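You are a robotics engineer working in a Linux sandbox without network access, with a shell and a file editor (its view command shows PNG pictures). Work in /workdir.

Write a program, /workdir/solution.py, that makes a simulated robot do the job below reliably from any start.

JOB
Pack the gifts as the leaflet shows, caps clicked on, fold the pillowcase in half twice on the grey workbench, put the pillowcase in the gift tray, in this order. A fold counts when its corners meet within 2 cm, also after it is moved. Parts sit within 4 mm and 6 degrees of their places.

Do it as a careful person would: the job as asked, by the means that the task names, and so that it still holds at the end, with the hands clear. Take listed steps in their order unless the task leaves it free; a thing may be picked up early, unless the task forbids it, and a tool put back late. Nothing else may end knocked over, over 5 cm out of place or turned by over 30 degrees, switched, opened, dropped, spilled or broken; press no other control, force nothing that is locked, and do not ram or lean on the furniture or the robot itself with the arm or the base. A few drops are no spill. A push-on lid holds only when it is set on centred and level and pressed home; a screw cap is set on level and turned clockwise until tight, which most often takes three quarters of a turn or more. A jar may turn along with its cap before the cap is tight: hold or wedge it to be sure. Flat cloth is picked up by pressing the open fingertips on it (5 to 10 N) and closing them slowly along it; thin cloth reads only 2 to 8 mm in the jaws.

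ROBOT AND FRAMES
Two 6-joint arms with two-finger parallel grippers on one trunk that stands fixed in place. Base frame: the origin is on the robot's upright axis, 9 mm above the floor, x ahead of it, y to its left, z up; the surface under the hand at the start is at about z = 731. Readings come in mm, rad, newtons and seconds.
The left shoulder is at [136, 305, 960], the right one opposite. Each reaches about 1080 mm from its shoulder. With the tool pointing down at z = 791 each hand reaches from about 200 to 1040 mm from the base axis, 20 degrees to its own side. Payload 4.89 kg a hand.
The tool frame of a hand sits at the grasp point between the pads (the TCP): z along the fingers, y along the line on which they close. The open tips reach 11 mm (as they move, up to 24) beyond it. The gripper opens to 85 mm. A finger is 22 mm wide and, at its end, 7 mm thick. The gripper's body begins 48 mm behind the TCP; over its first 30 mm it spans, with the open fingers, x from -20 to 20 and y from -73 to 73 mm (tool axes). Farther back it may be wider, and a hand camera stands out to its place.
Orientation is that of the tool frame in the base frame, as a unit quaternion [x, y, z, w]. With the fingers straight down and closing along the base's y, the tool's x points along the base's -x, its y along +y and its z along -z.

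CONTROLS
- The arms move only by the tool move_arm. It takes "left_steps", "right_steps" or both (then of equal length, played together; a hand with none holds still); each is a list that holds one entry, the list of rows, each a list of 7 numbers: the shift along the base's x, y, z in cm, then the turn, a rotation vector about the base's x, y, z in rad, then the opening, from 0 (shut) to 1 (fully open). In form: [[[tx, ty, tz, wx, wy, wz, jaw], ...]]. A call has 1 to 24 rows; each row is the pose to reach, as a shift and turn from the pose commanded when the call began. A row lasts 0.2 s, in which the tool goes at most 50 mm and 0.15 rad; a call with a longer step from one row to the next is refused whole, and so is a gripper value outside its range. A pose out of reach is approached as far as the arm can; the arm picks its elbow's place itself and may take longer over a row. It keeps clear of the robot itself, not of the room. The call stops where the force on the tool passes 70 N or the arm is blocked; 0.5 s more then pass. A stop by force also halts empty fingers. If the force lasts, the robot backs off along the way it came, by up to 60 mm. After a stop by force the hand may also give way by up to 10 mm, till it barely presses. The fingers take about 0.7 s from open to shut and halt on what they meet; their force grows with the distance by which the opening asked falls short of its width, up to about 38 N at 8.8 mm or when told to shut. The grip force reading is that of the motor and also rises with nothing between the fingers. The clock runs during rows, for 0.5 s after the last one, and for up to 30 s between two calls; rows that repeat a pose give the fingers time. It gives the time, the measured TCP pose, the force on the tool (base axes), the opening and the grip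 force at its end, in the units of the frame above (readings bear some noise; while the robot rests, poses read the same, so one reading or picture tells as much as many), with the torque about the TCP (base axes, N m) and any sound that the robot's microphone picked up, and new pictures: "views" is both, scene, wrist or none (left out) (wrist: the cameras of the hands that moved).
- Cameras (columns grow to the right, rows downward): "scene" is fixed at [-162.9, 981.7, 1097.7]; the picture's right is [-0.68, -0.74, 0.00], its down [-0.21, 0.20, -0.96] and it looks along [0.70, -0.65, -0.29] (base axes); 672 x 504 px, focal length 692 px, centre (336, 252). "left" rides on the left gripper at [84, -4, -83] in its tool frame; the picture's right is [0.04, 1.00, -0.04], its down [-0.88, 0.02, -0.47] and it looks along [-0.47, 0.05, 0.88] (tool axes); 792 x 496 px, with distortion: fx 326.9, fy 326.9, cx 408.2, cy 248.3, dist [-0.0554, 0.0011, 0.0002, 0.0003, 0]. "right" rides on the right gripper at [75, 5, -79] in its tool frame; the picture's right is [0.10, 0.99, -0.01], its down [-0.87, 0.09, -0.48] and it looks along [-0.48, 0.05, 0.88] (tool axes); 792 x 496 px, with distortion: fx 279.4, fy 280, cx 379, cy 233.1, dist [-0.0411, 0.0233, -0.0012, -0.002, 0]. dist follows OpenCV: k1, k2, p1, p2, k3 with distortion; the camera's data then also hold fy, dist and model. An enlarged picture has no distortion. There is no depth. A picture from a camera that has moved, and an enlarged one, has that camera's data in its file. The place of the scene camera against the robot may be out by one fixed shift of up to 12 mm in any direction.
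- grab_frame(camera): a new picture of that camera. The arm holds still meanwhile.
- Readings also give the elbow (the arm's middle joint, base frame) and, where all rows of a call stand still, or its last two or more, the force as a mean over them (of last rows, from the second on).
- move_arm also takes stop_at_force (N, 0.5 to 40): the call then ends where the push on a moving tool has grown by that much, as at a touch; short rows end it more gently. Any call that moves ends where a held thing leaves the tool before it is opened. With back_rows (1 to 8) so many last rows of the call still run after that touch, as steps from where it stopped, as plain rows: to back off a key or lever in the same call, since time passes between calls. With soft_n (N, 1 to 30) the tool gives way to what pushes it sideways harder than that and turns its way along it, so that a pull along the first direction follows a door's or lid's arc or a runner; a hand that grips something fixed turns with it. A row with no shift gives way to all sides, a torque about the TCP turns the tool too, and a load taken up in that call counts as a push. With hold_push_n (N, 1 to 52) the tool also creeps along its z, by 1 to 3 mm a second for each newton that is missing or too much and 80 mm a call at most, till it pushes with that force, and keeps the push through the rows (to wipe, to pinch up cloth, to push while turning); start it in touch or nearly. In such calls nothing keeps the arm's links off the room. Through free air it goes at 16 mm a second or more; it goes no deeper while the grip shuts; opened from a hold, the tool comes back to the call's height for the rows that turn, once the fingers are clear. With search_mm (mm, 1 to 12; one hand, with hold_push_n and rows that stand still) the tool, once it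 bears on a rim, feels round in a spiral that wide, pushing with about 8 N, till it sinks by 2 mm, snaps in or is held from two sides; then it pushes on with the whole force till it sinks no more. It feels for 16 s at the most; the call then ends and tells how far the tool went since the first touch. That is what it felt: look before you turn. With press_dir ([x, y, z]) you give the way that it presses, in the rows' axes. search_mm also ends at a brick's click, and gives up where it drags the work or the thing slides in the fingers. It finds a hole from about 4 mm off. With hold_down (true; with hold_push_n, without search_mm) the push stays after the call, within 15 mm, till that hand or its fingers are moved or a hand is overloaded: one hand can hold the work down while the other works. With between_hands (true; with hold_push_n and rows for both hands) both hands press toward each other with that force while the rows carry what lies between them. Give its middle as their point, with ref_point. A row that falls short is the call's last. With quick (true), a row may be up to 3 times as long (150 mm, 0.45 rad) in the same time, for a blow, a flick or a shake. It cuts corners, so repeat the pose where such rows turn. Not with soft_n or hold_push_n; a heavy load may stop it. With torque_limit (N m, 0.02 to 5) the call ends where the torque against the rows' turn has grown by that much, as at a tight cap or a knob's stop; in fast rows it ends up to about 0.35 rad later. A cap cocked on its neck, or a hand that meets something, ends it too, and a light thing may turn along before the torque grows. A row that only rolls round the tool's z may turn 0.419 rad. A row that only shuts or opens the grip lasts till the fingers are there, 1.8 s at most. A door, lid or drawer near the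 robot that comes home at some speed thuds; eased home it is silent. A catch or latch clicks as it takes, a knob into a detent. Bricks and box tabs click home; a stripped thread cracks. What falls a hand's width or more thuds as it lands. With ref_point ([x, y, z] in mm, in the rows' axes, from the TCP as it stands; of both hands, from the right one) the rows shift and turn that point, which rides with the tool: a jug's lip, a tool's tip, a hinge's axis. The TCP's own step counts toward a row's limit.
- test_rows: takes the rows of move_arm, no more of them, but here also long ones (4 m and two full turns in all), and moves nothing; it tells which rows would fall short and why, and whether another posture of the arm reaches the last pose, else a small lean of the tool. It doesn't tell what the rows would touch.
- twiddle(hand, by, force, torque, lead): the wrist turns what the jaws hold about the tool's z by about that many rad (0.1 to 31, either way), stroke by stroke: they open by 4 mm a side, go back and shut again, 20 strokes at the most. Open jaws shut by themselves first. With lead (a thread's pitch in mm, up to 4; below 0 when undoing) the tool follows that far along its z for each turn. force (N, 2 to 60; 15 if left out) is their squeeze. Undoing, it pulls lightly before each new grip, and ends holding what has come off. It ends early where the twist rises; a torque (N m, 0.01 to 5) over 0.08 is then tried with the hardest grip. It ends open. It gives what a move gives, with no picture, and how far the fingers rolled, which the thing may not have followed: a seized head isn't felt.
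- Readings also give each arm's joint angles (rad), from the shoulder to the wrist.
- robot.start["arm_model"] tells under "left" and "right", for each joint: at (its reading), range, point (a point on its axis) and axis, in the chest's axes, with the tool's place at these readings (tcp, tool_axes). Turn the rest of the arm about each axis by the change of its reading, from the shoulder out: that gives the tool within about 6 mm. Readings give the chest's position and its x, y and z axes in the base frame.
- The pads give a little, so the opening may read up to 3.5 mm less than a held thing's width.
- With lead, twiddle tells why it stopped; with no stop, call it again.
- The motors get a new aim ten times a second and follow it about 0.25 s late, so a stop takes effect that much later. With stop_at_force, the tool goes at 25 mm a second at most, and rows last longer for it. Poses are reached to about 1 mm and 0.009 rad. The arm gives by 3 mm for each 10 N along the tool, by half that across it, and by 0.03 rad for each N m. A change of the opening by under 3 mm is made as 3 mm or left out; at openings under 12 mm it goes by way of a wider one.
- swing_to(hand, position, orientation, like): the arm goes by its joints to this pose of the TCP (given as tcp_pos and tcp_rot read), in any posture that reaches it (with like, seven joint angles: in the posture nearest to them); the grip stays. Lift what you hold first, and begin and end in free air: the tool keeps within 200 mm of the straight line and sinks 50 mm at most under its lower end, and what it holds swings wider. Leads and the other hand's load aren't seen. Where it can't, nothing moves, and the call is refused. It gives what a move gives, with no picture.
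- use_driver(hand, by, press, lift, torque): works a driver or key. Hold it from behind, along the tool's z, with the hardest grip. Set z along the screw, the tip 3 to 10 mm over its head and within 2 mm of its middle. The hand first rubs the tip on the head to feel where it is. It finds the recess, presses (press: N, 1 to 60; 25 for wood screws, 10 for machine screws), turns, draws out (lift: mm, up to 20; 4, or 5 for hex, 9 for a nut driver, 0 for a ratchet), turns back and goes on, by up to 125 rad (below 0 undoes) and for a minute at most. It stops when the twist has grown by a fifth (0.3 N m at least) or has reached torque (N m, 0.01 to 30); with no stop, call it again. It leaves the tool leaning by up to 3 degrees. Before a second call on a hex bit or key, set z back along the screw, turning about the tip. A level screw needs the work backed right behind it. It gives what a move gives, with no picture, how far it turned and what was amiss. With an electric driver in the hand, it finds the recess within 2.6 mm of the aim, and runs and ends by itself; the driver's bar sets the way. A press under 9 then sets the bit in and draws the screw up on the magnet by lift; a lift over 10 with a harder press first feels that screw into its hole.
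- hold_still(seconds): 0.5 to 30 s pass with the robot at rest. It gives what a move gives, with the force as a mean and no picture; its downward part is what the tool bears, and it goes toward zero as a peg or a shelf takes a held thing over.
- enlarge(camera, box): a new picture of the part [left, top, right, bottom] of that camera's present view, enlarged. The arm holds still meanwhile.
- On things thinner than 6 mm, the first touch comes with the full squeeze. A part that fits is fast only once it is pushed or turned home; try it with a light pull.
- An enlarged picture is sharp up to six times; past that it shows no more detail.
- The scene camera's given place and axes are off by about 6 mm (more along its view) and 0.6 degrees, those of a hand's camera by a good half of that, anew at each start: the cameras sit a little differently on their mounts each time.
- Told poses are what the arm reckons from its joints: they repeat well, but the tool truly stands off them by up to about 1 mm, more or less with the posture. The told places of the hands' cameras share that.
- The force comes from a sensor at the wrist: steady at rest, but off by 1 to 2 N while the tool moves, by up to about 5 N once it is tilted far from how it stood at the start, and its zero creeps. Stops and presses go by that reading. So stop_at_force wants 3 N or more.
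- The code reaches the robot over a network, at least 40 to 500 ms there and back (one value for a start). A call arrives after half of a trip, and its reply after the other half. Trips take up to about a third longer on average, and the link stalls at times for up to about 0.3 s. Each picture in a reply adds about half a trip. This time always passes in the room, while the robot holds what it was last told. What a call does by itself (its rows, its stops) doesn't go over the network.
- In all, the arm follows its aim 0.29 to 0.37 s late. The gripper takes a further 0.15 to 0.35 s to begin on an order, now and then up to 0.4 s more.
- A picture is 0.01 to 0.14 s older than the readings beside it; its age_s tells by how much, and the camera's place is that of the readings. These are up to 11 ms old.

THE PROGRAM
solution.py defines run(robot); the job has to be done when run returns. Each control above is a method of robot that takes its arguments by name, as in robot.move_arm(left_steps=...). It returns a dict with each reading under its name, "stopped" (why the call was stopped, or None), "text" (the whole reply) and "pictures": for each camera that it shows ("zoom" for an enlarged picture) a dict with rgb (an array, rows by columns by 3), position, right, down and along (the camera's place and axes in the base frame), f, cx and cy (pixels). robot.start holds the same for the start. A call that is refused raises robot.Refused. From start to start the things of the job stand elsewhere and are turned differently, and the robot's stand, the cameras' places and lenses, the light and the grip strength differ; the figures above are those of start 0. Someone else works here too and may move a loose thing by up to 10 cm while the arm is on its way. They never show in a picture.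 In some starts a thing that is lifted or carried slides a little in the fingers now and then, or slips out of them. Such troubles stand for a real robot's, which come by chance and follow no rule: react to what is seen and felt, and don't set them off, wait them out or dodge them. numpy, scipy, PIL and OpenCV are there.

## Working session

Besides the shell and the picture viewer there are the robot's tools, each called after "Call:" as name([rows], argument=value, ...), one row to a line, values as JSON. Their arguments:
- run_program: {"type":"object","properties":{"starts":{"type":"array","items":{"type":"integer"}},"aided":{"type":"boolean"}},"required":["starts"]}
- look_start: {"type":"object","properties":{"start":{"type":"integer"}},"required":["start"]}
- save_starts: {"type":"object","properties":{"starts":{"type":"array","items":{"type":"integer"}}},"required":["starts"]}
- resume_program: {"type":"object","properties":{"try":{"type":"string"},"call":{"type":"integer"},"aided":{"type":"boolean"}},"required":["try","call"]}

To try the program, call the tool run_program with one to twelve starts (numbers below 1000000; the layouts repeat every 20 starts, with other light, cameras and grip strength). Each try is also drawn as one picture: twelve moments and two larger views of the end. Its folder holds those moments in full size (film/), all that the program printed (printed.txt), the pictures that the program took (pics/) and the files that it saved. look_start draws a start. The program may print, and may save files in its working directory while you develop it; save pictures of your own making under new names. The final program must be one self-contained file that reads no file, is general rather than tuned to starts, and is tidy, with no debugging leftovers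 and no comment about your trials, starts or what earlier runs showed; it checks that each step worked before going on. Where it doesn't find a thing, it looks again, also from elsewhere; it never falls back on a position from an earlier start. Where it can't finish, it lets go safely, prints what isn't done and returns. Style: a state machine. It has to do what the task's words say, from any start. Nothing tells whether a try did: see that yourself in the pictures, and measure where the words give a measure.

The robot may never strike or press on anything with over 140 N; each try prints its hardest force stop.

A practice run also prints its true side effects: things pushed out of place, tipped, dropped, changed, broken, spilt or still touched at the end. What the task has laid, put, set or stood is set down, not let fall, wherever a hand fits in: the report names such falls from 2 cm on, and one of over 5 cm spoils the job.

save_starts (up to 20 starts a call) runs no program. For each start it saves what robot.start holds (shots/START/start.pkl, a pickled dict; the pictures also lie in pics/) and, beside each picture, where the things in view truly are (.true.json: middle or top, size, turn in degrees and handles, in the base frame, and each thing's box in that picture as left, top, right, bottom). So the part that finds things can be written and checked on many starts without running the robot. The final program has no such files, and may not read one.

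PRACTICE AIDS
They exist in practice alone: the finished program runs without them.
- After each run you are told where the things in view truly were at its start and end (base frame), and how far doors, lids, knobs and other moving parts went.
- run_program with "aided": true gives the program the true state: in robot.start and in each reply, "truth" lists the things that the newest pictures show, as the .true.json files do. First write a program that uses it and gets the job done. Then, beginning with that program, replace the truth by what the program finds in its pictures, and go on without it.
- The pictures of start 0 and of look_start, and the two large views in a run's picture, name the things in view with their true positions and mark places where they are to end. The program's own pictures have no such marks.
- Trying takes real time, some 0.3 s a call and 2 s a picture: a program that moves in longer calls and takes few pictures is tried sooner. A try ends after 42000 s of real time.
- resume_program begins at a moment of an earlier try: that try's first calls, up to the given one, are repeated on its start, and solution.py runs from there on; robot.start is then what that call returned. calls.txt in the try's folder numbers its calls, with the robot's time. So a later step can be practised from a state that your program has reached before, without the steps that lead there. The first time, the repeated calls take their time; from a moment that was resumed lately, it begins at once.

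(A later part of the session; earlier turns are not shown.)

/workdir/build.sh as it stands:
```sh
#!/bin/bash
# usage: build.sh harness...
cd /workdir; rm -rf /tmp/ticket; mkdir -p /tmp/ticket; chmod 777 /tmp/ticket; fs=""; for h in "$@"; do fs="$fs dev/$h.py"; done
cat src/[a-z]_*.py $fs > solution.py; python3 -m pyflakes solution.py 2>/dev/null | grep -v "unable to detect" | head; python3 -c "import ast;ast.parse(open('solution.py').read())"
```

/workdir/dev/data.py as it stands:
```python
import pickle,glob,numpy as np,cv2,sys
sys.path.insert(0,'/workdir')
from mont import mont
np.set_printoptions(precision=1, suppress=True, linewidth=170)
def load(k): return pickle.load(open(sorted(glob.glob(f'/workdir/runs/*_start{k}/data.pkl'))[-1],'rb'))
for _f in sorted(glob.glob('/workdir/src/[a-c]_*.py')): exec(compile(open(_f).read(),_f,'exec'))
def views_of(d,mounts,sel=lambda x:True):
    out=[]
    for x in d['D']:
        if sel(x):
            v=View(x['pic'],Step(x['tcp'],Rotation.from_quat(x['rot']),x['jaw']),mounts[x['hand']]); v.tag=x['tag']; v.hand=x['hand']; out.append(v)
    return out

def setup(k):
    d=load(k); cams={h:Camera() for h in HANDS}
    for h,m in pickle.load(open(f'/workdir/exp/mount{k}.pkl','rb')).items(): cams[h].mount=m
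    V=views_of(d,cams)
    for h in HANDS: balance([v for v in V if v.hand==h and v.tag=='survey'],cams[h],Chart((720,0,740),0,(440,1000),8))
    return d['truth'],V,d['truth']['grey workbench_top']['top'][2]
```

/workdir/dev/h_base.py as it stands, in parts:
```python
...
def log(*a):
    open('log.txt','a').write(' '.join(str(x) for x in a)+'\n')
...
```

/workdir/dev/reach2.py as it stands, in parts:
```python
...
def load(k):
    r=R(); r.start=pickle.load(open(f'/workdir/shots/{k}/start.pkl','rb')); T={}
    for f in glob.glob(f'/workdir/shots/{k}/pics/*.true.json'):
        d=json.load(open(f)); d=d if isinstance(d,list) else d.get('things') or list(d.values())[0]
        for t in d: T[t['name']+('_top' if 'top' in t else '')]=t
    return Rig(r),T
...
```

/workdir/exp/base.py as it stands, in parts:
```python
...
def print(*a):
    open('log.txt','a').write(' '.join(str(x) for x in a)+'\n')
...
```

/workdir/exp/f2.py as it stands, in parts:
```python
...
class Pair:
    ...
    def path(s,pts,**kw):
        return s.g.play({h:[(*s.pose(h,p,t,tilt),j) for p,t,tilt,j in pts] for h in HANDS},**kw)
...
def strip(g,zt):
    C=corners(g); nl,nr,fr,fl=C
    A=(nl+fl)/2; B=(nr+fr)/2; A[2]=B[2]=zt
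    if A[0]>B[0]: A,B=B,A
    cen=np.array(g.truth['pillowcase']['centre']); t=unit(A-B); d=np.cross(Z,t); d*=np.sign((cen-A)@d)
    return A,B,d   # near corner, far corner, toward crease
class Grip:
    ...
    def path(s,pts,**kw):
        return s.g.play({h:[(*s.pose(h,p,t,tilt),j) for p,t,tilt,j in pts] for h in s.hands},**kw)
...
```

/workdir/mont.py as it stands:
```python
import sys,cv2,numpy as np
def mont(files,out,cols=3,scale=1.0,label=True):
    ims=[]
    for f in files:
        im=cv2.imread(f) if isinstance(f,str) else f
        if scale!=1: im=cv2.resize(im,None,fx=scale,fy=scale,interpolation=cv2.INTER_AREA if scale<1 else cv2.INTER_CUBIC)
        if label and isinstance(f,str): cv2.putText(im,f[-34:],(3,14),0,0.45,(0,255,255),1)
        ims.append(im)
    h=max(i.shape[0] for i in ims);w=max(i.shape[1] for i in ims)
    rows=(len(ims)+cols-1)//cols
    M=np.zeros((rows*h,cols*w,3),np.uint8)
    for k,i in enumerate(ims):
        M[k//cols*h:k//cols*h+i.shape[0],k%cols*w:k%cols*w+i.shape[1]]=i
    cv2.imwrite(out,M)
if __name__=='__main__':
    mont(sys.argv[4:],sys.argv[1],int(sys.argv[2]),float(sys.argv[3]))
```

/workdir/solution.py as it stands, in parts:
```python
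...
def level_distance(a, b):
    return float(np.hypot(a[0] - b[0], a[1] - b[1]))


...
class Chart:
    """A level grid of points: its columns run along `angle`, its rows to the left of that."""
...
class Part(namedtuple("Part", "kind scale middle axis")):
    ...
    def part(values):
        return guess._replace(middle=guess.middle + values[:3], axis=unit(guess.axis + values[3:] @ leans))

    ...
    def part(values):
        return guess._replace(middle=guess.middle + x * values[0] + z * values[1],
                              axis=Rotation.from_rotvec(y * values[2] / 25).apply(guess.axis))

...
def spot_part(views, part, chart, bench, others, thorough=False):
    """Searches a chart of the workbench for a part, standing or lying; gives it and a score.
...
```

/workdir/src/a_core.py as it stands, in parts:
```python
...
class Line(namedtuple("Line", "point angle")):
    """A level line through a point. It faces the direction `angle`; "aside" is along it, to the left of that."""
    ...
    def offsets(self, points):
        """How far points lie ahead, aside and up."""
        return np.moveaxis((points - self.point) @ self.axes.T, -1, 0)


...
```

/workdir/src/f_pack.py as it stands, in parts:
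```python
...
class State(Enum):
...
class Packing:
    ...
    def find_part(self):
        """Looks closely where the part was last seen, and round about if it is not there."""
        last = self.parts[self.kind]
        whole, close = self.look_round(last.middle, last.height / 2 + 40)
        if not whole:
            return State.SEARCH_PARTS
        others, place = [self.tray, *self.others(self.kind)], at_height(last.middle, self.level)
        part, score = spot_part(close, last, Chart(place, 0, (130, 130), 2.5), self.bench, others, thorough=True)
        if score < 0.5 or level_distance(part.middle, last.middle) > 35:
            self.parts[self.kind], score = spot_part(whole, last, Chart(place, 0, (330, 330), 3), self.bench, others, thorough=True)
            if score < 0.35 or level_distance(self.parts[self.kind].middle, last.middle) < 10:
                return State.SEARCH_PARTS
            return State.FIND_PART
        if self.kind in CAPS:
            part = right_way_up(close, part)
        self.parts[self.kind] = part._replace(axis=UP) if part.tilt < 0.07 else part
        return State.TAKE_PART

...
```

```bash
cd /workdir; cat dev/t_leaf.py; python3 -c "
import cv2
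for f in ('leaf.png','leaf2017_1.png','leaf2017_0.png'): print(cv2.imread('v/'+f).shape)"
```

```text
exec(open('/workdir/dev/data.py').read())
fs=[]
for k in range(2000,2020):
    d=load(k)
    L=[x for x in d['D'] if x['tag']=='leaflet']
    if L:
        for j,x in enumerate(L):
            f=f'v/leaf{k}_{j}.png'; cv2.imwrite(f,x['pic']['rgb'][...,::-1]); fs.append(f)
print(fs)
(900, 1250, 3)
(498, 792, 3)
(496, 792, 3)
```

View /workdir/v/leaf2017_0.png

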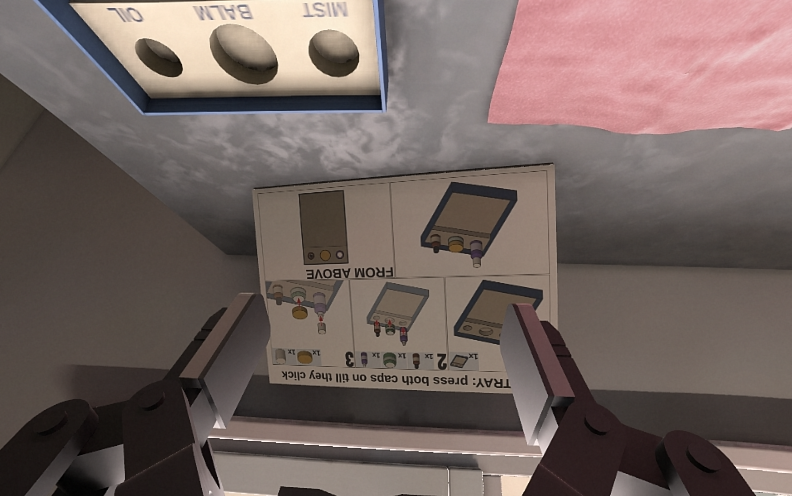

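```bash
cd /workdir; python3 - <<'E'
p='src/f_pack.py'; s=open(p).read()
old='''            self.parts[self.kind], score = spot_part(whole, last, Chart(place, 0, (330, 330), 3), self.bench, others, thorough=True)
            if score < 0.35 or level_distance(self.parts[self.kind].middle, last.middle) < 10:
                return State.SEARCH_PARTS
            return State.FIND_PART
'''
new='''            part, score = spot_part(whole, last, Chart(place, 0, (330, 330), 3), self.bench, others, thorough=True)
            if score < 0.35 or level_distance(part.middle, last.middle) < 10:
                return State.SEARCH_PARTS
            self.parts[self.kind] = part
            return State.FIND_PART
'''
print(old in s, new in s)
open(p,'w').write(s.replace(old,new))
E
./build.sh; wc -l solution.py; tail -5 solution.py; python3 - <<'E'
import ast,re
s=open('/workdir/solution.py').read(); t=ast.parse(s)
names={n.name for n in ast.walk(t) if isinstance(n,(ast.FunctionDef,ast.ClassDef))}|{n.id for n in ast.walk(t) if isinstance(n,ast.Name) and n.id.isupper()}
print('unused:',[n for n in names if len(re.findall(r'\b'+n+r'\b',s,re.I if '_' in n or n in('survey','withdraw') else 0))<2])
print(re.findall(r'truth|open\(|pickle|imwrite|start \d+',s), max(map(len,s.splitlines())))
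E
rm -rf src_bak_059; cp -r src src_bak_059; cp solution.py cand_059.py
```

```text
True False
2186 solution.py
                state = {State.GIVE_UP: State.WITHDRAW, State.WITHDRAW: State.END}.get(state, recovery)


def run(robot):
    Job(robot).work()
unused: ['on_level', 'force']
[] 149
```

Call:
run_program(starts=[5000,5001,5002,5003,5004,5005,5006,5007,5012,5014,5016,5018], aided=false)

```text
start 5000: the program ran to its end; ended at 825 s after 394 calls; force stops 0; side effects: none; picture: runs/059_start5000/film.png
truly, at the start (base frame, mm): pillow mist bottle middle [692.0, 629.0, 791.0], turned -49.0 degrees; sleep balm jar middle [500.0, 507.0, 761.0], turned 4.0 degrees; lavender oil bottle middle [606.0, 560.0, 779.0], turned 139.0 degrees; white spray cap middle [718.0, 522.0, 753.0], turned -111.0 degrees; balm lid middle [599.0, 443.0, 747.0], turned 126.0 degrees; pillowcase middle [688.0, 191.0, 731.0], its own corners [[452.0, 298.0, 732.0], [520.0, 4.0, 732.0], [914.0, 90.0, 733.0], [846.0, 383.0, 732.0]], 100% lying open; grey workbench top [865.0, 203.0, 731.0], turned -76.0 degrees; gift tray top [715.0, -178.0, 735.0], turned -76.0 degrees; small gift board middle [616.0, 522.0, 735.0], turned -65.0 degrees; gift tray middle [753.0, -169.0, 751.0], turned -76.0 degrees
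truly, at the end (base frame, mm): pillow mist bottle middle [860.0, -67.0, 787.0], turned -170.0 degrees; sleep balm jar middle [877.0, -138.0, 757.0], turned 101.0 degrees; lavender oil bottle middle [893.0, -208.0, 775.0], turned 144.0 degrees; white spray cap middle [860.0, -67.0, 831.0], turned -127.0 degrees; balm lid middle [877.0, -138.0, 779.0], turned 126.0 degrees; pillowcase middle [696.0, -177.0, 740.0], its own corners [[587.0, -133.0, 742.0], [588.0, -129.0, 736.0], [585.0, -131.0, 740.0], [589.0, -127.0, 740.0]], 27% lying open; grey workbench top [865.0, 203.0, 731.0], turned -76.0 degrees; gift tray top [715.0, -178.0, 735.0], turned -76.0 degrees; small gift board middle [616.0, 522.0, 735.0], turned -65.0 degrees
TAKE_PART: what was held slipped out of the fingers

start 5001: the program ran to its end; ended at 740 s after 315 calls; force stops 0; side effects: none; picture: runs/059_start5001/film.png
truly, at the start (base frame, mm): pillow mist bottle middle [639.0, 324.0, 788.0], turned 152.0 degrees; sleep balm jar middle [489.0, 311.0, 761.0], turned -63.0 degrees; lavender oil bottle middle [625.0, 209.0, 777.0], turned -41.0 degrees; white spray cap middle [753.0, 229.0, 753.0], turned 15.0 degrees; balm lid middle [709.0, 295.0, 747.0], turned -1.0 degrees; pillowcase middle [638.0, -65.0, 732.0], its own corners [[434.0, 94.0, 732.0], [431.0, -208.0, 732.0], [833.0, -218.0, 733.0], [837.0, 84.0, 732.0]], 100% lying open; grey workbench top [812.0, -96.0, 731.0], turned -90.0 degrees; gift tray top [579.0, -430.0, 735.0], turned -90.0 degrees; gift tray middle [616.0, -430.0, 750.0], turned -90.0 degrees; small gift board middle [622.0, 269.0, 735.0], turned -110.0 degrees; gift set leaflet middle [1009.0, -68.0, 858.0], turned -85.0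 degrees
truly, at the end (base frame, mm): pillow mist bottle middle [735.0, -362.0, 783.0], turned 107.0 degrees; sleep balm jar middle [735.0, -431.0, 756.0], turned -33.0 degrees; lavender oil bottle middle [734.0, -497.0, 772.0], turned -40.0 degrees; white spray cap middle [735.0, -362.0, 825.0], turned 15.0 degrees; balm lid middle [735.0, -431.0, 776.0], turned 29.0 degrees; pillowcase middle [566.0, -432.0, 739.0], its own corners [[472.0, -360.0, 742.0], [476.0, -356.0, 736.0], [473.0, -356.0, 739.0], [478.0, -355.0, 740.0]], 27% lying open; grey workbench top [812.0, -96.0, 731.0], turned -90.0 degrees; gift tray top [579.0, -430.0, 735.0], turned -90.0 degrees; gift tray middle [616.0, -430.0, 750.0], turned -90.0 degrees

start 5002: the program ran to its end; ended at 738 s after 293 calls; force stops 0; side effects: none; picture: runs/059_start5002/film.png
truly, at the start (base frame, mm): pillow mist bottle middle [635.0, 298.0, 797.0], turned -36.0 degrees; sleep balm jar middle [423.0, 363.0, 765.0], turned 90.0 degrees; lavender oil bottle middle [471.0, 255.0, 786.0], turned 107.0 degrees; white spray cap middle [612.0, 198.0, 761.0], turned 61.0 degrees; balm lid middle [395.0, 218.0, 755.0], turned -38.0 degrees; pillowcase middle [519.0, -63.0, 740.0], its own corners [[335.0, 120.0, 740.0], [295.0, -179.0, 740.0], [694.0, -237.0, 741.0], [734.0, 61.0, 740.0]], 100% lying open; grey workbench top [688.0, -114.0, 739.0], turned -97.0 degrees; gift set leaflet middle [905.0, -176.0, 870.0], turned -117.0 degrees; small gift board middle [497.0, 267.0, 743.0], turned -97.0 degrees; gift tray middle [453.0, -423.0, 758.0], turned -97.0 degrees
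truly, at the end (base frame, mm): pillow mist bottle middle [582.0, -369.0, 793.0], turned -6.0 degrees; sleep balm jar middle [572.0, -437.0, 764.0], turned 111.0 degrees; lavender oil bottle middle [565.0, -505.0, 781.0], turned 107.0 degrees; white spray cap middle [582.0, -369.0, 835.0], turned 61.0 degrees; balm lid middle [572.0, -437.0, 785.0], turned -8.0 degrees; pillowcase middle [399.0, -424.0, 747.0], its own corners [[321.0, -336.0, 749.0], [325.0, -332.0, 744.0], [321.0, -332.0, 746.0], [322.0, -333.0, 748.0]], 26% lying open; grey workbench top [688.0, -114.0, 739.0], turned -97.0 degrees; gift tray top [415.0, -418.0, 743.0], turned -97.0 degrees; gift tray middle [453.0, -422.0, 758.0], turned -97.0 degrees; small gift board middle [497.0, 267.0, 743.0], turned -97.0 degrees

start 5003: the program ran to its end; ended at 866 s after 364 calls; force stops 0; side effects: none; picture: runs/059_start5003/film.png
truly, at the start (base frame, mm): pillow mist bottle middle [657.0, 317.0, 798.0], turned -26.0 degrees; sleep balm jar middle [437.0, 303.0, 767.0], turned 163.0 degrees; lavender oil bottle middle [507.0, 359.0, 786.0], turned -45.0 degrees; white spray cap middle [639.0, 359.0, 758.0], turned -110.0 degrees; balm lid middle [490.0, 230.0, 752.0], turned 162.0 degrees; pillowcase middle [558.0, -12.0, 737.0], its own corners [[353.0, 146.0, 737.0], [351.0, -156.0, 737.0], [754.0, -163.0, 738.0], [756.0, 138.0, 737.0]], 100% lying open; grey workbench top [732.0, -41.0, 736.0], turned -90.0 degrees; gift tray top [497.0, -377.0, 740.0], turned -90.0 degrees; small gift board middle [562.0, 317.0, 740.0], turned -63.0 degrees; gift tray middle [539.0, -377.0, 757.0], turned -90.0 degrees
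truly, at the end (base frame, mm): pillow mist bottle middle [671.0, -300.0, 795.0], turned -26.0 degrees; sleep balm jar middle [672.0, -375.0, 764.0], turned 122.0 degrees; lavender oil bottle middle [672.0, -452.0, 782.0], turned -42.0 degrees; white spray cap middle [671.0, -300.0, 842.0], turned -111.0 degrees; balm lid middle [672.0, -375.0, 787.0], turned 113.0 degrees; pillowcase middle [473.0, -373.0, 746.0], its own corners [[372.0, -313.0, 747.0], [375.0, -304.0, 742.0], [373.0, -306.0, 745.0], [380.0, -303.0, 745.0]], 27% lying open; grey workbench top [732.0, -41.0, 736.0], turned -90.0 degrees; gift tray top [497.0, -377.0, 740.0], turned -90.0 degrees; gift tray middle [539.0, -377.0, 757.0], turned -90.0 degrees; small gift board middle [563.0, 317.0, 740.0], turned -63.0 degrees
SET_DOWN: what was held slipped out of the fingers
TAKE_PART: what was held slipped out of the fingers

start 5004: the program ran to its end; ended at 697 s after 318 calls; force stops 0; side effects: none; picture: runs/059_start5004/film.png
truly, at the start (base frame, mm): pillow mist bottle middle [480.0, 418.0, 795.0], turned -55.0 degrees; sleep balm jar middle [420.0, 324.0, 759.0], turned -165.0 degrees; lavender oil bottle middle [671.0, 408.0, 784.0], turned -78.0 degrees; white spray cap middle [567.0, 419.0, 759.0], turned 160.0 degrees; balm lid middle [593.0, 349.0, 754.0], turned -82.0 degrees; pillowcase middle [576.0, 43.0, 738.0], its own corners [[369.0, 198.0, 739.0], [372.0, -104.0, 739.0], [774.0, -105.0, 740.0], [772.0, 196.0, 739.0]], 100% lying open; grey workbench top [751.0, 16.0, 738.0], turned -89.0 degrees; gift tray top [525.0, -323.0, 742.0], turned -89.0 degrees; small gift board middle [555.0, 390.0, 742.0], turned -106.0 degrees; gift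 tray middle [562.0, -323.0, 757.0], turned -89.0 degrees; gift set leaflet middle [945.0, 4.0, 875.0], turned -80.0 degrees
truly, at the end (base frame, mm): pillow mist bottle middle [678.0, -250.0, 790.0], turned -100.0 degrees; sleep balm jar middle [682.0, -319.0, 763.0], turned 165.0 degrees; lavender oil bottle middle [682.0, -386.0, 779.0], turned -78.0 degrees; white spray cap middle [678.0, -250.0, 832.0], turned 144.0 degrees; balm lid middle [682.0, -319.0, 783.0], turned -37.0 degrees; pillowcase middle [509.0, -321.0, 746.0], its own corners [[415.0, -250.0, 748.0], [416.0, -245.0, 743.0], [415.0, -246.0, 745.0], [417.0, -246.0, 747.0]], 27% lying open; grey workbench top [751.0, 16.0, 738.0], turned -89.0 degrees; gift tray top [525.0, -323.0, 742.0], turned -89.0 degrees; small gift board middle [555.0, 390.0, 742.0], turned -106.0 degrees; gift tray middle [562.0, -322.0, 757.0], turned -89.0 degrees

start 5005: the program ran to its end; ended at 838 s after 357 calls; force stops 0; side effects: none; picture: runs/059_start5005/film.png
truly, at the start (base frame, mm): pillow mist bottle middle [761.0, 227.0, 813.0], turned 27.0 degrees; sleep balm jar middle [575.0, 310.0, 781.0], turned -104.0 degrees; lavender oil bottle middle [538.0, 277.0, 800.0], turned -2.0 degrees; white spray cap middle [668.0, 425.0, 762.0], turned -10.0 degrees; balm lid middle [750.0, 346.0, 765.0], turned -46.0 degrees; pillowcase middle [643.0, -9.0, 749.0], its own corners [[462.0, 176.0, 749.0], [418.0, -122.0, 749.0], [815.0, -187.0, 751.0], [860.0, 111.0, 749.0]], 100% lying open; grey workbench top [811.0, -63.0, 748.0], turned -98.0 degrees; gift tray top [529.0, -362.0, 753.0], turned -98.0 degrees; small gift board middle [652.0, 311.0, 752.0], turned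 -101.0 degrees; gift tray middle [572.0, -368.0, 770.0], turned -98.0 degrees
truly, at the end (base frame, mm): pillow mist bottle middle [718.0, -308.0, 809.0], turned 27.0 degrees; sleep balm jar middle [707.0, -387.0, 777.0], turned -73.0 degrees; lavender oil bottle middle [697.0, -463.0, 796.0], turned -2.0 degrees; white spray cap middle [718.0, -308.0, 857.0], turned 10.0 degrees; balm lid middle [707.0, -387.0, 800.0], turned -61.0 degrees; pillowcase middle [504.0, -359.0, 757.0], its own corners [[421.0, -273.0, 760.0], [423.0, -272.0, 754.0], [420.0, -273.0, 757.0], [426.0, -268.0, 757.0]], 26% lying open; grey workbench top [811.0, -63.0, 748.0], turned -98.0 degrees; gift tray top [529.0, -362.0, 753.0], turned -98.0 degrees; gift tray middle [572.0, -368.0, 770.0], turned -98.0 degrees

start 5006: the program ran to its end; ended at 733 s after 333 calls; force stops 0; side effects: none; picture: runs/059_start5006/film.png
truly, at the start (base frame, mm): pillow mist bottle middle [679.0, 155.0, 793.0], turned 26.0 degrees; sleep balm jar middle [639.0, 266.0, 762.0], turned -31.0 degrees; lavender oil bottle middle [582.0, 194.0, 780.0], turned 156.0 degrees; white spray cap middle [729.0, 132.0, 753.0], turned -175.0 degrees; balm lid middle [526.0, 215.0, 747.0], turned 77.0 degrees; pillowcase middle [600.0, -95.0, 731.0], its own corners [[430.0, 100.0, 731.0], [369.0, -195.0, 731.0], [763.0, -281.0, 733.0], [824.0, 14.0, 731.0]], 100% lying open; grey workbench top [765.0, -158.0, 731.0], turned -101.0 degrees; gift tray top [468.0, -441.0, 735.0], turned -101.0 degrees; small gift board middle [647.0, 223.0, 734.0], turned -106.0 degrees; gift tray middle [509.0, -449.0, 752.0], turned -101.0 degrees; gift set leaflet middle [978.0, -246.0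, 859.0], turned -117.0 degrees
truly, at the end (base frame, mm): pillow mist bottle middle [654.0, -400.0, 790.0], turned 27.0 degrees; sleep balm jar middle [640.0, -473.0, 759.0], turned 34.0 degrees; lavender oil bottle middle [625.0, -548.0, 777.0], turned 155.0 degrees; white spray cap middle [654.0, -400.0, 836.0], turned -175.0 degrees; balm lid middle [640.0, -473.0, 781.0], turned 107.0 degrees; pillowcase middle [454.0, -436.0, 739.0], its own corners [[373.0, -347.0, 742.0], [377.0, -347.0, 736.0], [376.0, -346.0, 738.0], [377.0, -345.0, 740.0]], 26% lying open; grey workbench top [765.0, -158.0, 731.0], turned -101.0 degrees; gift tray top [468.0, -440.0, 735.0], turned -101.0 degrees; gift tray middle [509.0, -449.0, 752.0], turned -101.0 degrees
TAKE_PART: what was held slipped out of the fingers

start 5007: the program ran to its end; ended at 714 s after 341 calls; force stops 0; side effects: none; picture: runs/059_start5007/film.png
truly, at the start (base frame, mm): pillow mist bottle middle [569.0, 178.0, 799.0], turned -91.0 degrees; sleep balm jar middle [641.0, 262.0, 775.0], turned 179.0 degrees; lavender oil bottle middle [754.0, 289.0, 793.0], turned 111.0 degrees; white spray cap middle [703.0, 269.0, 766.0], turned -61.0 degrees; balm lid middle [818.0, 185.0, 759.0], turned -177.0 degrees; pillowcase middle [695.0, -99.0, 744.0], its own corners [[519.0, 90.0, 744.0], [468.0, -207.0, 744.0], [864.0, -280.0, 745.0], [915.0, 17.0, 744.0]], 100% lying open; grey workbench top [862.0, -156.0, 743.0], turned -99.0 degrees; gift tray top [575.0, -449.0, 747.0], turned -99.0 degrees; gift tray middle [617.0, -456.0, 764.0], turned -99.0 degrees; small gift board middle [769.0, 232.0, 747.0], turned -91.0 degrees
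truly, at the end (base frame, mm): pillow mist bottle middle [760.0, -402.0, 803.0], turned -91.0 degrees; sleep balm jar middle [751.0, -476.0, 771.0], turned 179.0 degrees; lavender oil bottle middle [737.0, -554.0, 790.0], turned 113.0 degrees; white spray cap middle [760.0, -402.0, 850.0], turned -61.0 degrees; balm lid middle [751.0, -476.0, 794.0], turned -176.0 degrees; pillowcase middle [547.0, -447.0, 751.0], its own corners [[463.0, -366.0, 753.0], [471.0, -359.0, 748.0], [466.0, -359.0, 750.0], [464.0, -363.0, 752.0]], 26% lying open; gift tray top [575.0, -449.0, 747.0], turned -99.0 degrees; gift tray middle [616.0, -456.0, 764.0], turned -99.0 degrees
SET_DOWN: what was held slipped out of the fingers

start 5012: the program ran to its end; ended at 716 s after 293 calls; force stops 0; side effects: none; picture: runs/059_start5012/film.png
truly, at the start (base frame, mm): pillow mist bottle middle [539.0, 95.0, 803.0], turned -4.0 degrees; sleep balm jar middle [502.0, 199.0, 772.0], turned 177.0 degrees; lavender oil bottle middle [641.0, 201.0, 790.0], turned -66.0 degrees; white spray cap middle [751.0, 102.0, 763.0], turned -3.0 degrees; balm lid middle [798.0, 147.0, 756.0], turned -66.0 degrees; pillowcase middle [602.0, -167.0, 740.0], its own corners [[441.0, 35.0, 740.0], [367.0, -257.0, 740.0], [756.0, -361.0, 742.0], [830.0, -69.0, 740.0]], 100% lying open; grey workbench top [764.0, -238.0, 740.0], turned -104.0 degrees; gift tray top [453.0, -507.0, 744.0], turned -104.0 degrees; small gift board middle [649.0, 142.0, 744.0], turned -92.0 degrees; gift tray middle [495.0, -517.0, 761.0], turned -104.0 degrees; gift set leaflet middle [958.0, -319.0, 874.0], turned -104.0 degrees
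truly, at the end (base frame, mm): pillow mist bottle middle [644.0, -473.0, 799.0], turned -5.0 degrees; sleep balm jar middle [626.0, -549.0, 768.0], turned 132.0 degrees; lavender oil bottle middle [606.0, -623.0, 787.0], turned -65.0 degrees; white spray cap middle [644.0, -473.0, 847.0], turned -3.0 degrees; balm lid middle [626.0, -549.0, 791.0], turned -37.0 degrees; pillowcase middle [417.0, -505.0, 748.0], its own corners [[350.0, -409.0, 750.0], [357.0, -406.0, 745.0], [353.0, -404.0, 747.0], [353.0, -404.0, 748.0]], 26% lying open; grey workbench top [764.0, -238.0, 740.0], turned -104.0 degrees; gift tray top [453.0, -506.0, 744.0], turned -104.0 degrees; gift tray middle [494.0, -517.0, 761.0], turned -104.0 degrees

start 5014: the program ran to its end; ended at 857 s after 370 calls; force stops 0; side effects: none; picture: runs/059_start5014/film.png
truly, at the start (base frame, mm): pillow mist bottle middle [717.0, 475.0, 809.0], turned 6.0 degrees; sleep balm jar middle [439.0, 389.0, 776.0], turned 74.0 degrees; lavender oil bottle middle [626.0, 459.0, 797.0], turned 33.0 degrees; white spray cap middle [514.0, 507.0, 772.0], turned -22.0 degrees; balm lid middle [444.0, 532.0, 766.0], turned -106.0 degrees; pillowcase middle [692.0, 160.0, 750.0], its own corners [[456.0, 266.0, 750.0], [524.0, -27.0, 750.0], [917.0, 59.0, 752.0], [849.0, 353.0, 750.0]], 100% lying open; grey workbench top [868.0, 172.0, 750.0], turned -76.0 degrees; gift tray top [720.0, -208.0, 753.0], turned -76.0 degrees; small gift board middle [574.0, 502.0, 754.0], turned -77.0 degrees; gift tray middle [758.0, -199.0, 769.0], turned -76.0 degrees
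truly, at the end (base frame, mm): pillow mist bottle middle [861.0, -101.0, 804.0], turned 59.0 degrees; sleep balm jar middle [878.0, -169.0, 775.0], turned 170.0 degrees; lavender oil bottle middle [892.0, -237.0, 792.0], turned 34.0 degrees; white spray cap middle [861.0, -101.0, 847.0], turned -22.0 degrees; balm lid middle [878.0, -169.0, 796.0], turned -126.0 degrees; pillowcase middle [707.0, -209.0, 757.0], its own corners [[595.0, -170.0, 759.0], [597.0, -162.0, 755.0], [596.0, -164.0, 756.0], [595.0, -166.0, 757.0]], 27% lying open; grey workbench top [868.0, 172.0, 750.0], turned -76.0 degrees; gift tray top [720.0, -208.0, 753.0], turned -76.0 degrees; small gift board middle [574.0, 502.0, 754.0], turned -77.0 degrees
SET_DOWN: what was held slipped out of the fingers

start 5016: the program ran to its end; ended at 814 s after 360 calls; force stops 0; side effects: none; picture: runs/059_start5016/film.png
truly, at the start (base frame, mm): pillow mist bottle middle [500.0, 292.0, 807.0], turned 131.0 degrees; sleep balm jar middle [496.0, 410.0, 771.0], turned -48.0 degrees; lavender oil bottle middle [802.0, 256.0, 764.0], turned 86.0 degrees; white spray cap middle [669.0, 210.0, 761.0], turned -8.0 degrees; balm lid middle [579.0, 331.0, 765.0], turned -3.0 degrees; pillowcase middle [607.0, -11.0, 750.0], its own corners [[432.0, 180.0, 750.0], [378.0, -117.0, 750.0], [774.0, -194.0, 751.0], [828.0, 102.0, 750.0]], 100% lying open; grey workbench top [773.0, -71.0, 749.0], turned -100.0 degrees; gift tray top [486.0, -361.0, 753.0], turned -100.0 degrees; gift tray middle [524.0, -367.0, 768.0], turned -100.0 degrees; small gift board middle [621.0, 310.0, 753.0], turned -92.0 degrees; gift set leaflet middle [923.0, -253.0, 876.0], turned -88.0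 degrees
truly, at the end (base frame, mm): pillow mist bottle middle [656.0, -319.0, 803.0], turned 71.0 degrees; sleep balm jar middle [645.0, -388.0, 774.0], turned -123.0 degrees; lavender oil bottle middle [631.0, -456.0, 791.0], turned 64.0 degrees; white spray cap middle [656.0, -319.0, 845.0], turned 41.0 degrees; balm lid middle [645.0, -388.0, 795.0], turned -33.0 degrees; pillowcase middle [474.0, -360.0, 758.0], its own corners [[385.0, -277.0, 760.0], [395.0, -274.0, 754.0], [393.0, -275.0, 757.0], [395.0, -271.0, 758.0]], 27% lying open; grey workbench top [773.0, -71.0, 749.0], turned -100.0 degrees; gift tray top [487.0, -361.0, 753.0], turned -100.0 degrees; gift tray middle [524.0, -367.0, 768.0], turned -100.0 degrees; small gift board middle [621.0, 310.0, 753.0], turned -92.0 degrees

start 5018: the program ran to its end; ended at 690 s after 309 calls; force stops 0; side effects: none; picture: runs/059_start5018/film.png
truly, at the start (base frame, mm): pillow mist bottle middle [390.0, 250.0, 801.0], turned 31.0 degrees; sleep balm jar middle [364.0, 327.0, 769.0], turned -123.0 degrees; lavender oil bottle middle [548.0, 390.0, 788.0], turned -179.0 degrees; white spray cap middle [478.0, 266.0, 760.0], turned -170.0 degrees; balm lid middle [634.0, 281.0, 753.0], turned -6.0 degrees; pillowcase middle [545.0, 12.0, 737.0], its own corners [[338.0, 167.0, 737.0], [340.0, -134.0, 737.0], [743.0, -136.0, 739.0], [741.0, 165.0, 737.0]], 100% lying open; grey workbench top [720.0, -15.0, 737.0], turned -89.0 degrees; gift tray top [487.0, -354.0, 741.0], turned -89.0 degrees; small gift board middle [504.0, 322.0, 740.0], turned -82.0 degrees; gift tray middle [530.0, -353.0, 758.0], turned -89.0 degrees; gift set leaflet middle [911.0, -75.0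, 878.0], turned -71.0 degrees
truly, at the end (base frame, mm): pillow mist bottle middle [664.0, -273.0, 797.0], turned 31.0 degrees; sleep balm jar middle [667.0, -350.0, 765.0], turned -168.0 degrees; lavender oil bottle middle [667.0, -429.0, 784.0], turned -179.0 degrees; white spray cap middle [664.0, -273.0, 845.0], turned -170.0 degrees; balm lid middle [667.0, -350.0, 789.0], turned 24.0 degrees; pillowcase middle [458.0, -354.0, 745.0], its own corners [[362.0, -288.0, 747.0], [363.0, -281.0, 742.0], [361.0, -282.0, 744.0], [363.0, -283.0, 746.0]], 26% lying open; grey workbench top [720.0, -15.0, 737.0], turned -89.0 degrees; gift tray top [487.0, -354.0, 741.0], turned -89.0 degrees; small gift board middle [504.0, 322.0, 740.0], turned -82.0 degrees; gift tray middle [530.0, -353.0, 758.0], turned -89.0 degrees
```

```bash
cd /workdir; ls runs/059_start5003 runs/059_start5003/film; ls runs/059_start5003/pics | tail -6; head -5 runs/059_start5003/calls.txt; cat runs/059_*/printed.txt; cat start0/pics/000_scene.true.json 2>/dev/null | head -c 1500
```

```text
runs/059_start5003:
calls.txt
film
film.png
pics
printed.txt
solution.py

runs/059_start5003/film:
00_0s.png
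01_30s.png
02_64s.png
03_119s.png
04_158s.png
05_206s.png
06_285s.png
07_358s.png
08_446s.png
09_559s.png
10_730s.png
11_866s.png
398_right.json
398_right.png
406_right.json
406_right.png
409_right.json
409_right.png
1 3.2 s move_arm
2 3.6 s grab_frame
3 4.2 s grab_frame
4 8.5 s move_arm
5 8.8 s grab_frame
TAKE_PART: what was held slipped out of the fingers
SET_DOWN: what was held slipped out of the fingers
TAKE_PART: what was held slipped out of the fingers
TAKE_PART: what was held slipped out of the fingers
SET_DOWN: what was held slipped out of the fingers
SET_DOWN: what was held slipped out of the fingers
```

View /workdir/runs/059_start5003/film.png

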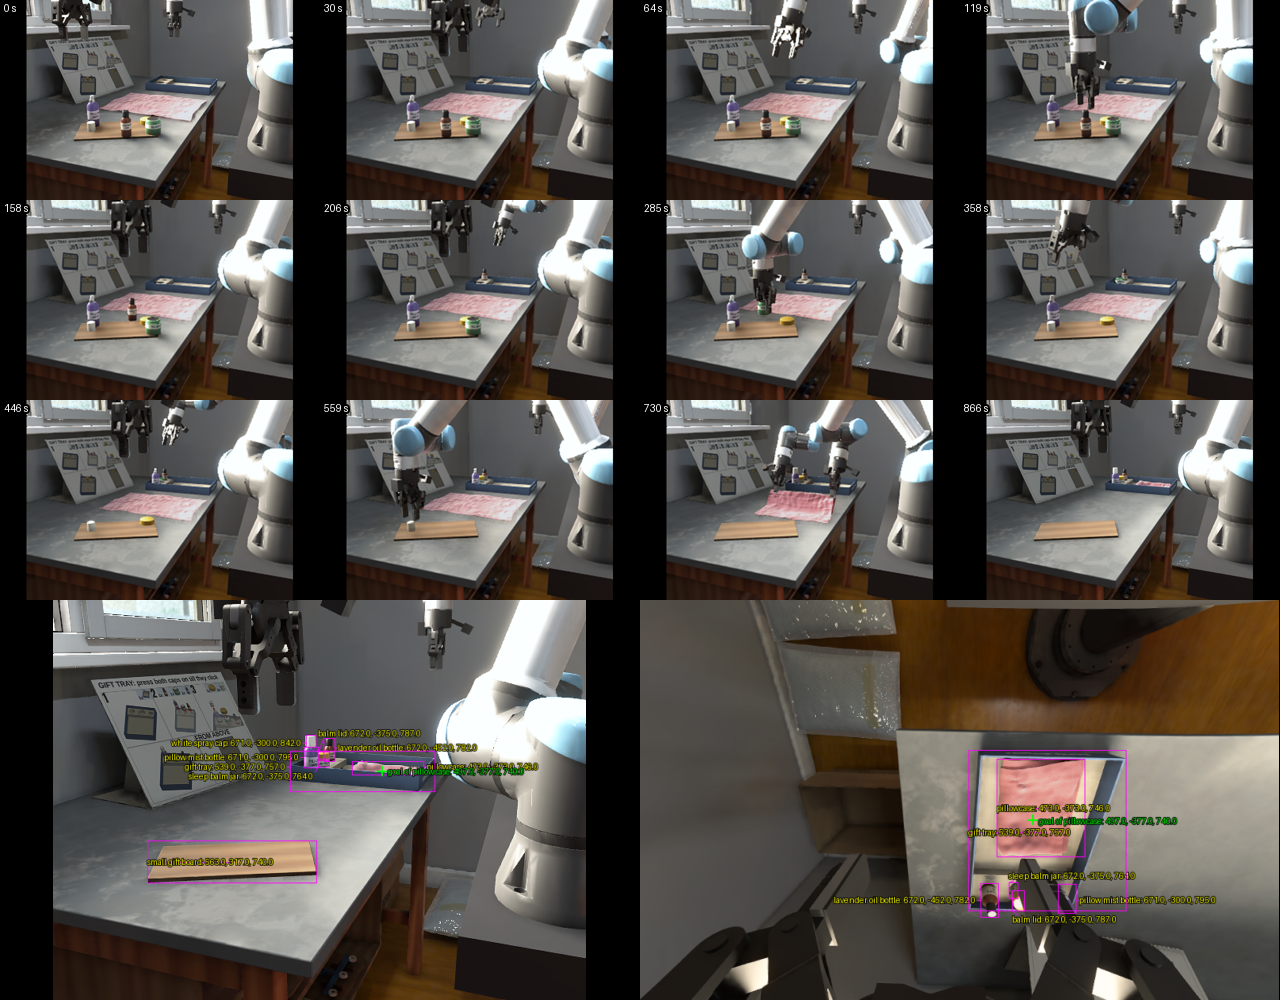

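```bash
cd /workdir; cat > dev/t22.py <<'E'
import sys; sys.path.insert(0,'dev')
from pk import *
first=True
for f in sorted(glob.glob('runs/057_start*/pack.pkl')):
    T=pickle.load(open(f,'rb'))['truth']; t=T['gift tray_top']; c=T['pillowcase']
    if first: print(t); print(c); print(T['sleep balm jar']); print(T['balm lid']); first=False
    L=Line(np.array(t['top']),np.radians(t['yaw'])+np.pi/2)
    print(f[14:18],t['size'],'centre',L.offsets(np.array(c['centre']))[:2],'corner min',L.offsets(np.array(c['own_corners']))[0].min().round(1))
E
python3 dev/t22.py
```

```text
{'name': 'gift tray', 'top': [579.0, -430.0, 735.0], 'size': [200.0, 231.0], 'yaw': -90.0}
{'name': 'pillowcase', 'centre': [568.0, -431.0, 739.0], 'corners': [[671.0, -360.0, 738.0], [475.0, -357.0, 739.0], [464.0, -499.0, 746.0], [664.0, -497.0, 755.0]], 'top_z': 758.0, 'own_corners': [[474.0, -359.0, 742.0], [476.0, -356.0, 736.0], [475.0, -357.0, 739.0], [479.0, -353.0, 740.0]], 'lies_open': 0.26}
{'name': 'sleep balm jar', 'centre': [735.0, -430.0, 756.0], 'size': [46.0, 46.0, 42.0], 'yaw': -33.0, 'tilt': 0, 'foot_top_z': [735.0, 777.0]}
{'name': 'balm lid', 'centre': [735.0, -430.0, 776.0], 'size': [46.0, 46.0, 15.0], 'yaw': -46.0, 'tilt': 0, 'foot_top_z': [768.0, 783.0]}
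4001 [200.0, 231.0] centre [-11.  -1.] corner min -105.0
4003 [226.0, 261.0] centre [-29.  -3.] corner min -121.0
4005 [232.0, 268.0] centre [-25.   -1.5] corner min -123.5
4008 [214.0, 247.0] centre [-25.2  -2.7] corner min -123.6
4009 [227.0, 263.0] centre [-24.5  -9.2] corner min -121.5
4010 [210.0, 243.0] centre [-16.1  -0.2] corner min -111.7
4011 [202.0, 234.0] centre [-12.4  -0.4] corner min -106.8
4013 [229.0, 265.0] centre [-24.2  -6.3] corner min -122.3
4015 [199.0, 230.0] centre [-13.6  -4.4] corner min -104.9
4016 [205.0, 237.0] centre [-16.3   0.2] corner min -112.3
4017 [219.0, 254.0] centre [-21.8   3.1] corner min -121.2
4019 [201.0, 232.0] centre [-11.2  -2. ] corner min -108.4
```

```bash
cd /workdir; cat > dev/t23.py <<'E'
import glob,re,numpy as np
for f in sorted(glob.glob('/workdir/runs/0[2-5]*/log.txt')):
    st=''; grip=None; prev=None; picks=0
    for l in open(f):
        if re.match(r'TR [A-Z_]+ ',l) and 'TROUBLE' not in l: st=l[3:].strip()
        m=re.match(r'\s+\[(\d+)\] t=([\d.]+).*? [lr]:\[(.*?)\].* o([\d.]+) g([\d.]+)',l)
        if not m or not re.match('TAKE_PART|SET_DOWN|SEAT_PART',st): continue
        t,p,o,g=float(m[2]),np.array(m[3].split(','),float),float(m[4]),float(m[5])
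        if st.startswith('TAKE') and g>8 and o>15 and (prev is None or prev[1]<8): grip=(t,p,o); picks+=1
        elif grip and prev[1]>8 and prev[0]>15 and ('left the tool' in l or o<prev[0]-4):
            print(f.split('/')[3],st[:28].ljust(28),'pick',picks,'dt %.1f'%(t-grip[0]),'moved',(p-grip[1]).round(),'o',o)
        prev=(o,g)
E
python3 dev/t23.py
```

```text
029_start2000 TAKE_PART sleep balm jar n 9 pick 4 dt 1.3 moved [  0.   0. 110.] o 35.5
029_start2016 SEAT_PART sleep balm jar n 1 pick 5 dt 3.2 moved [ 62. -78. 105.] o 5.9
029_start2016 TAKE_PART pillow mist bottle pick 7 dt 1.2 moved [-0.  0. 66.] o 29.7
030_start2002 SET_DOWN sleep balm jar n 71 pick 2 dt 3.0 moved [  29. -138.   35.] o 0.0
030_start2013 TAKE_PART sleep balm jar n 7 pick 3 dt 1.4 moved [-0.  0. 60.] o 40.2
030_start2013 SEAT_PART sleep balm jar n 1 pick 5 dt 4.2 moved [188. -86. 115.] o 24.2
030_start2019 SEAT_PART sleep balm jar n 9 pick 4 dt 4.9 moved [ 282. -144.  104.] o 0.0
031_start2002 SEAT_PART white spray cap n  pick 7 dt 3.2 moved [   1. -132.  119.] o 0.0
031_start2005 SET_DOWN balm lid n 176      pick 6 dt 2.8 moved [-87. -78.  44.] o 0.0
031_start2008 SET_DOWN white spray cap n 1 pick 8 dt 3.0 moved [   0. -131.   56.] o 0.0
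031_start2009 SEAT_PART white spray cap n  pick 7 dt 5.8 moved [  61. -509.  141.] o 0.0
031_start2018 TAKE_PART sleep balm jar n 7 pick 3 dt 1.6 moved [ -0.  -0. 139.] o 36.1
031_start2019 TAKE_PART lavender oil bottl pick 1 dt 1.8 moved [ 1.  0. 65.] o 0.0
031_start2019 SET_DOWN sleep balm jar n 99 pick 4 dt 3.7 moved [  44. -175.   62.] o 0.0
057_start4001 TAKE_PART lavender oil bottl pick 1 dt 1.4 moved [ -1.  -1. 115.] o 0.0
057_start4009 TAKE_PART sleep balm jar n 8 pick 3 dt 1.6 moved [ -0.  -0. 127.] o 37.2
057_start4009 SET_DOWN white spray cap n 2 pick 8 dt 4.7 moved [-128.  -78.   18.] o 0.0
057_start4011 SEAT_PART lavender oil bottl pick 2 dt 5.6 moved [ 217. -185.   63.] o 17.6
057_start4013 SET_DOWN balm lid n 159      pick 7 dt 7.5 moved [ 208. -423.   92.] o 41.1
```

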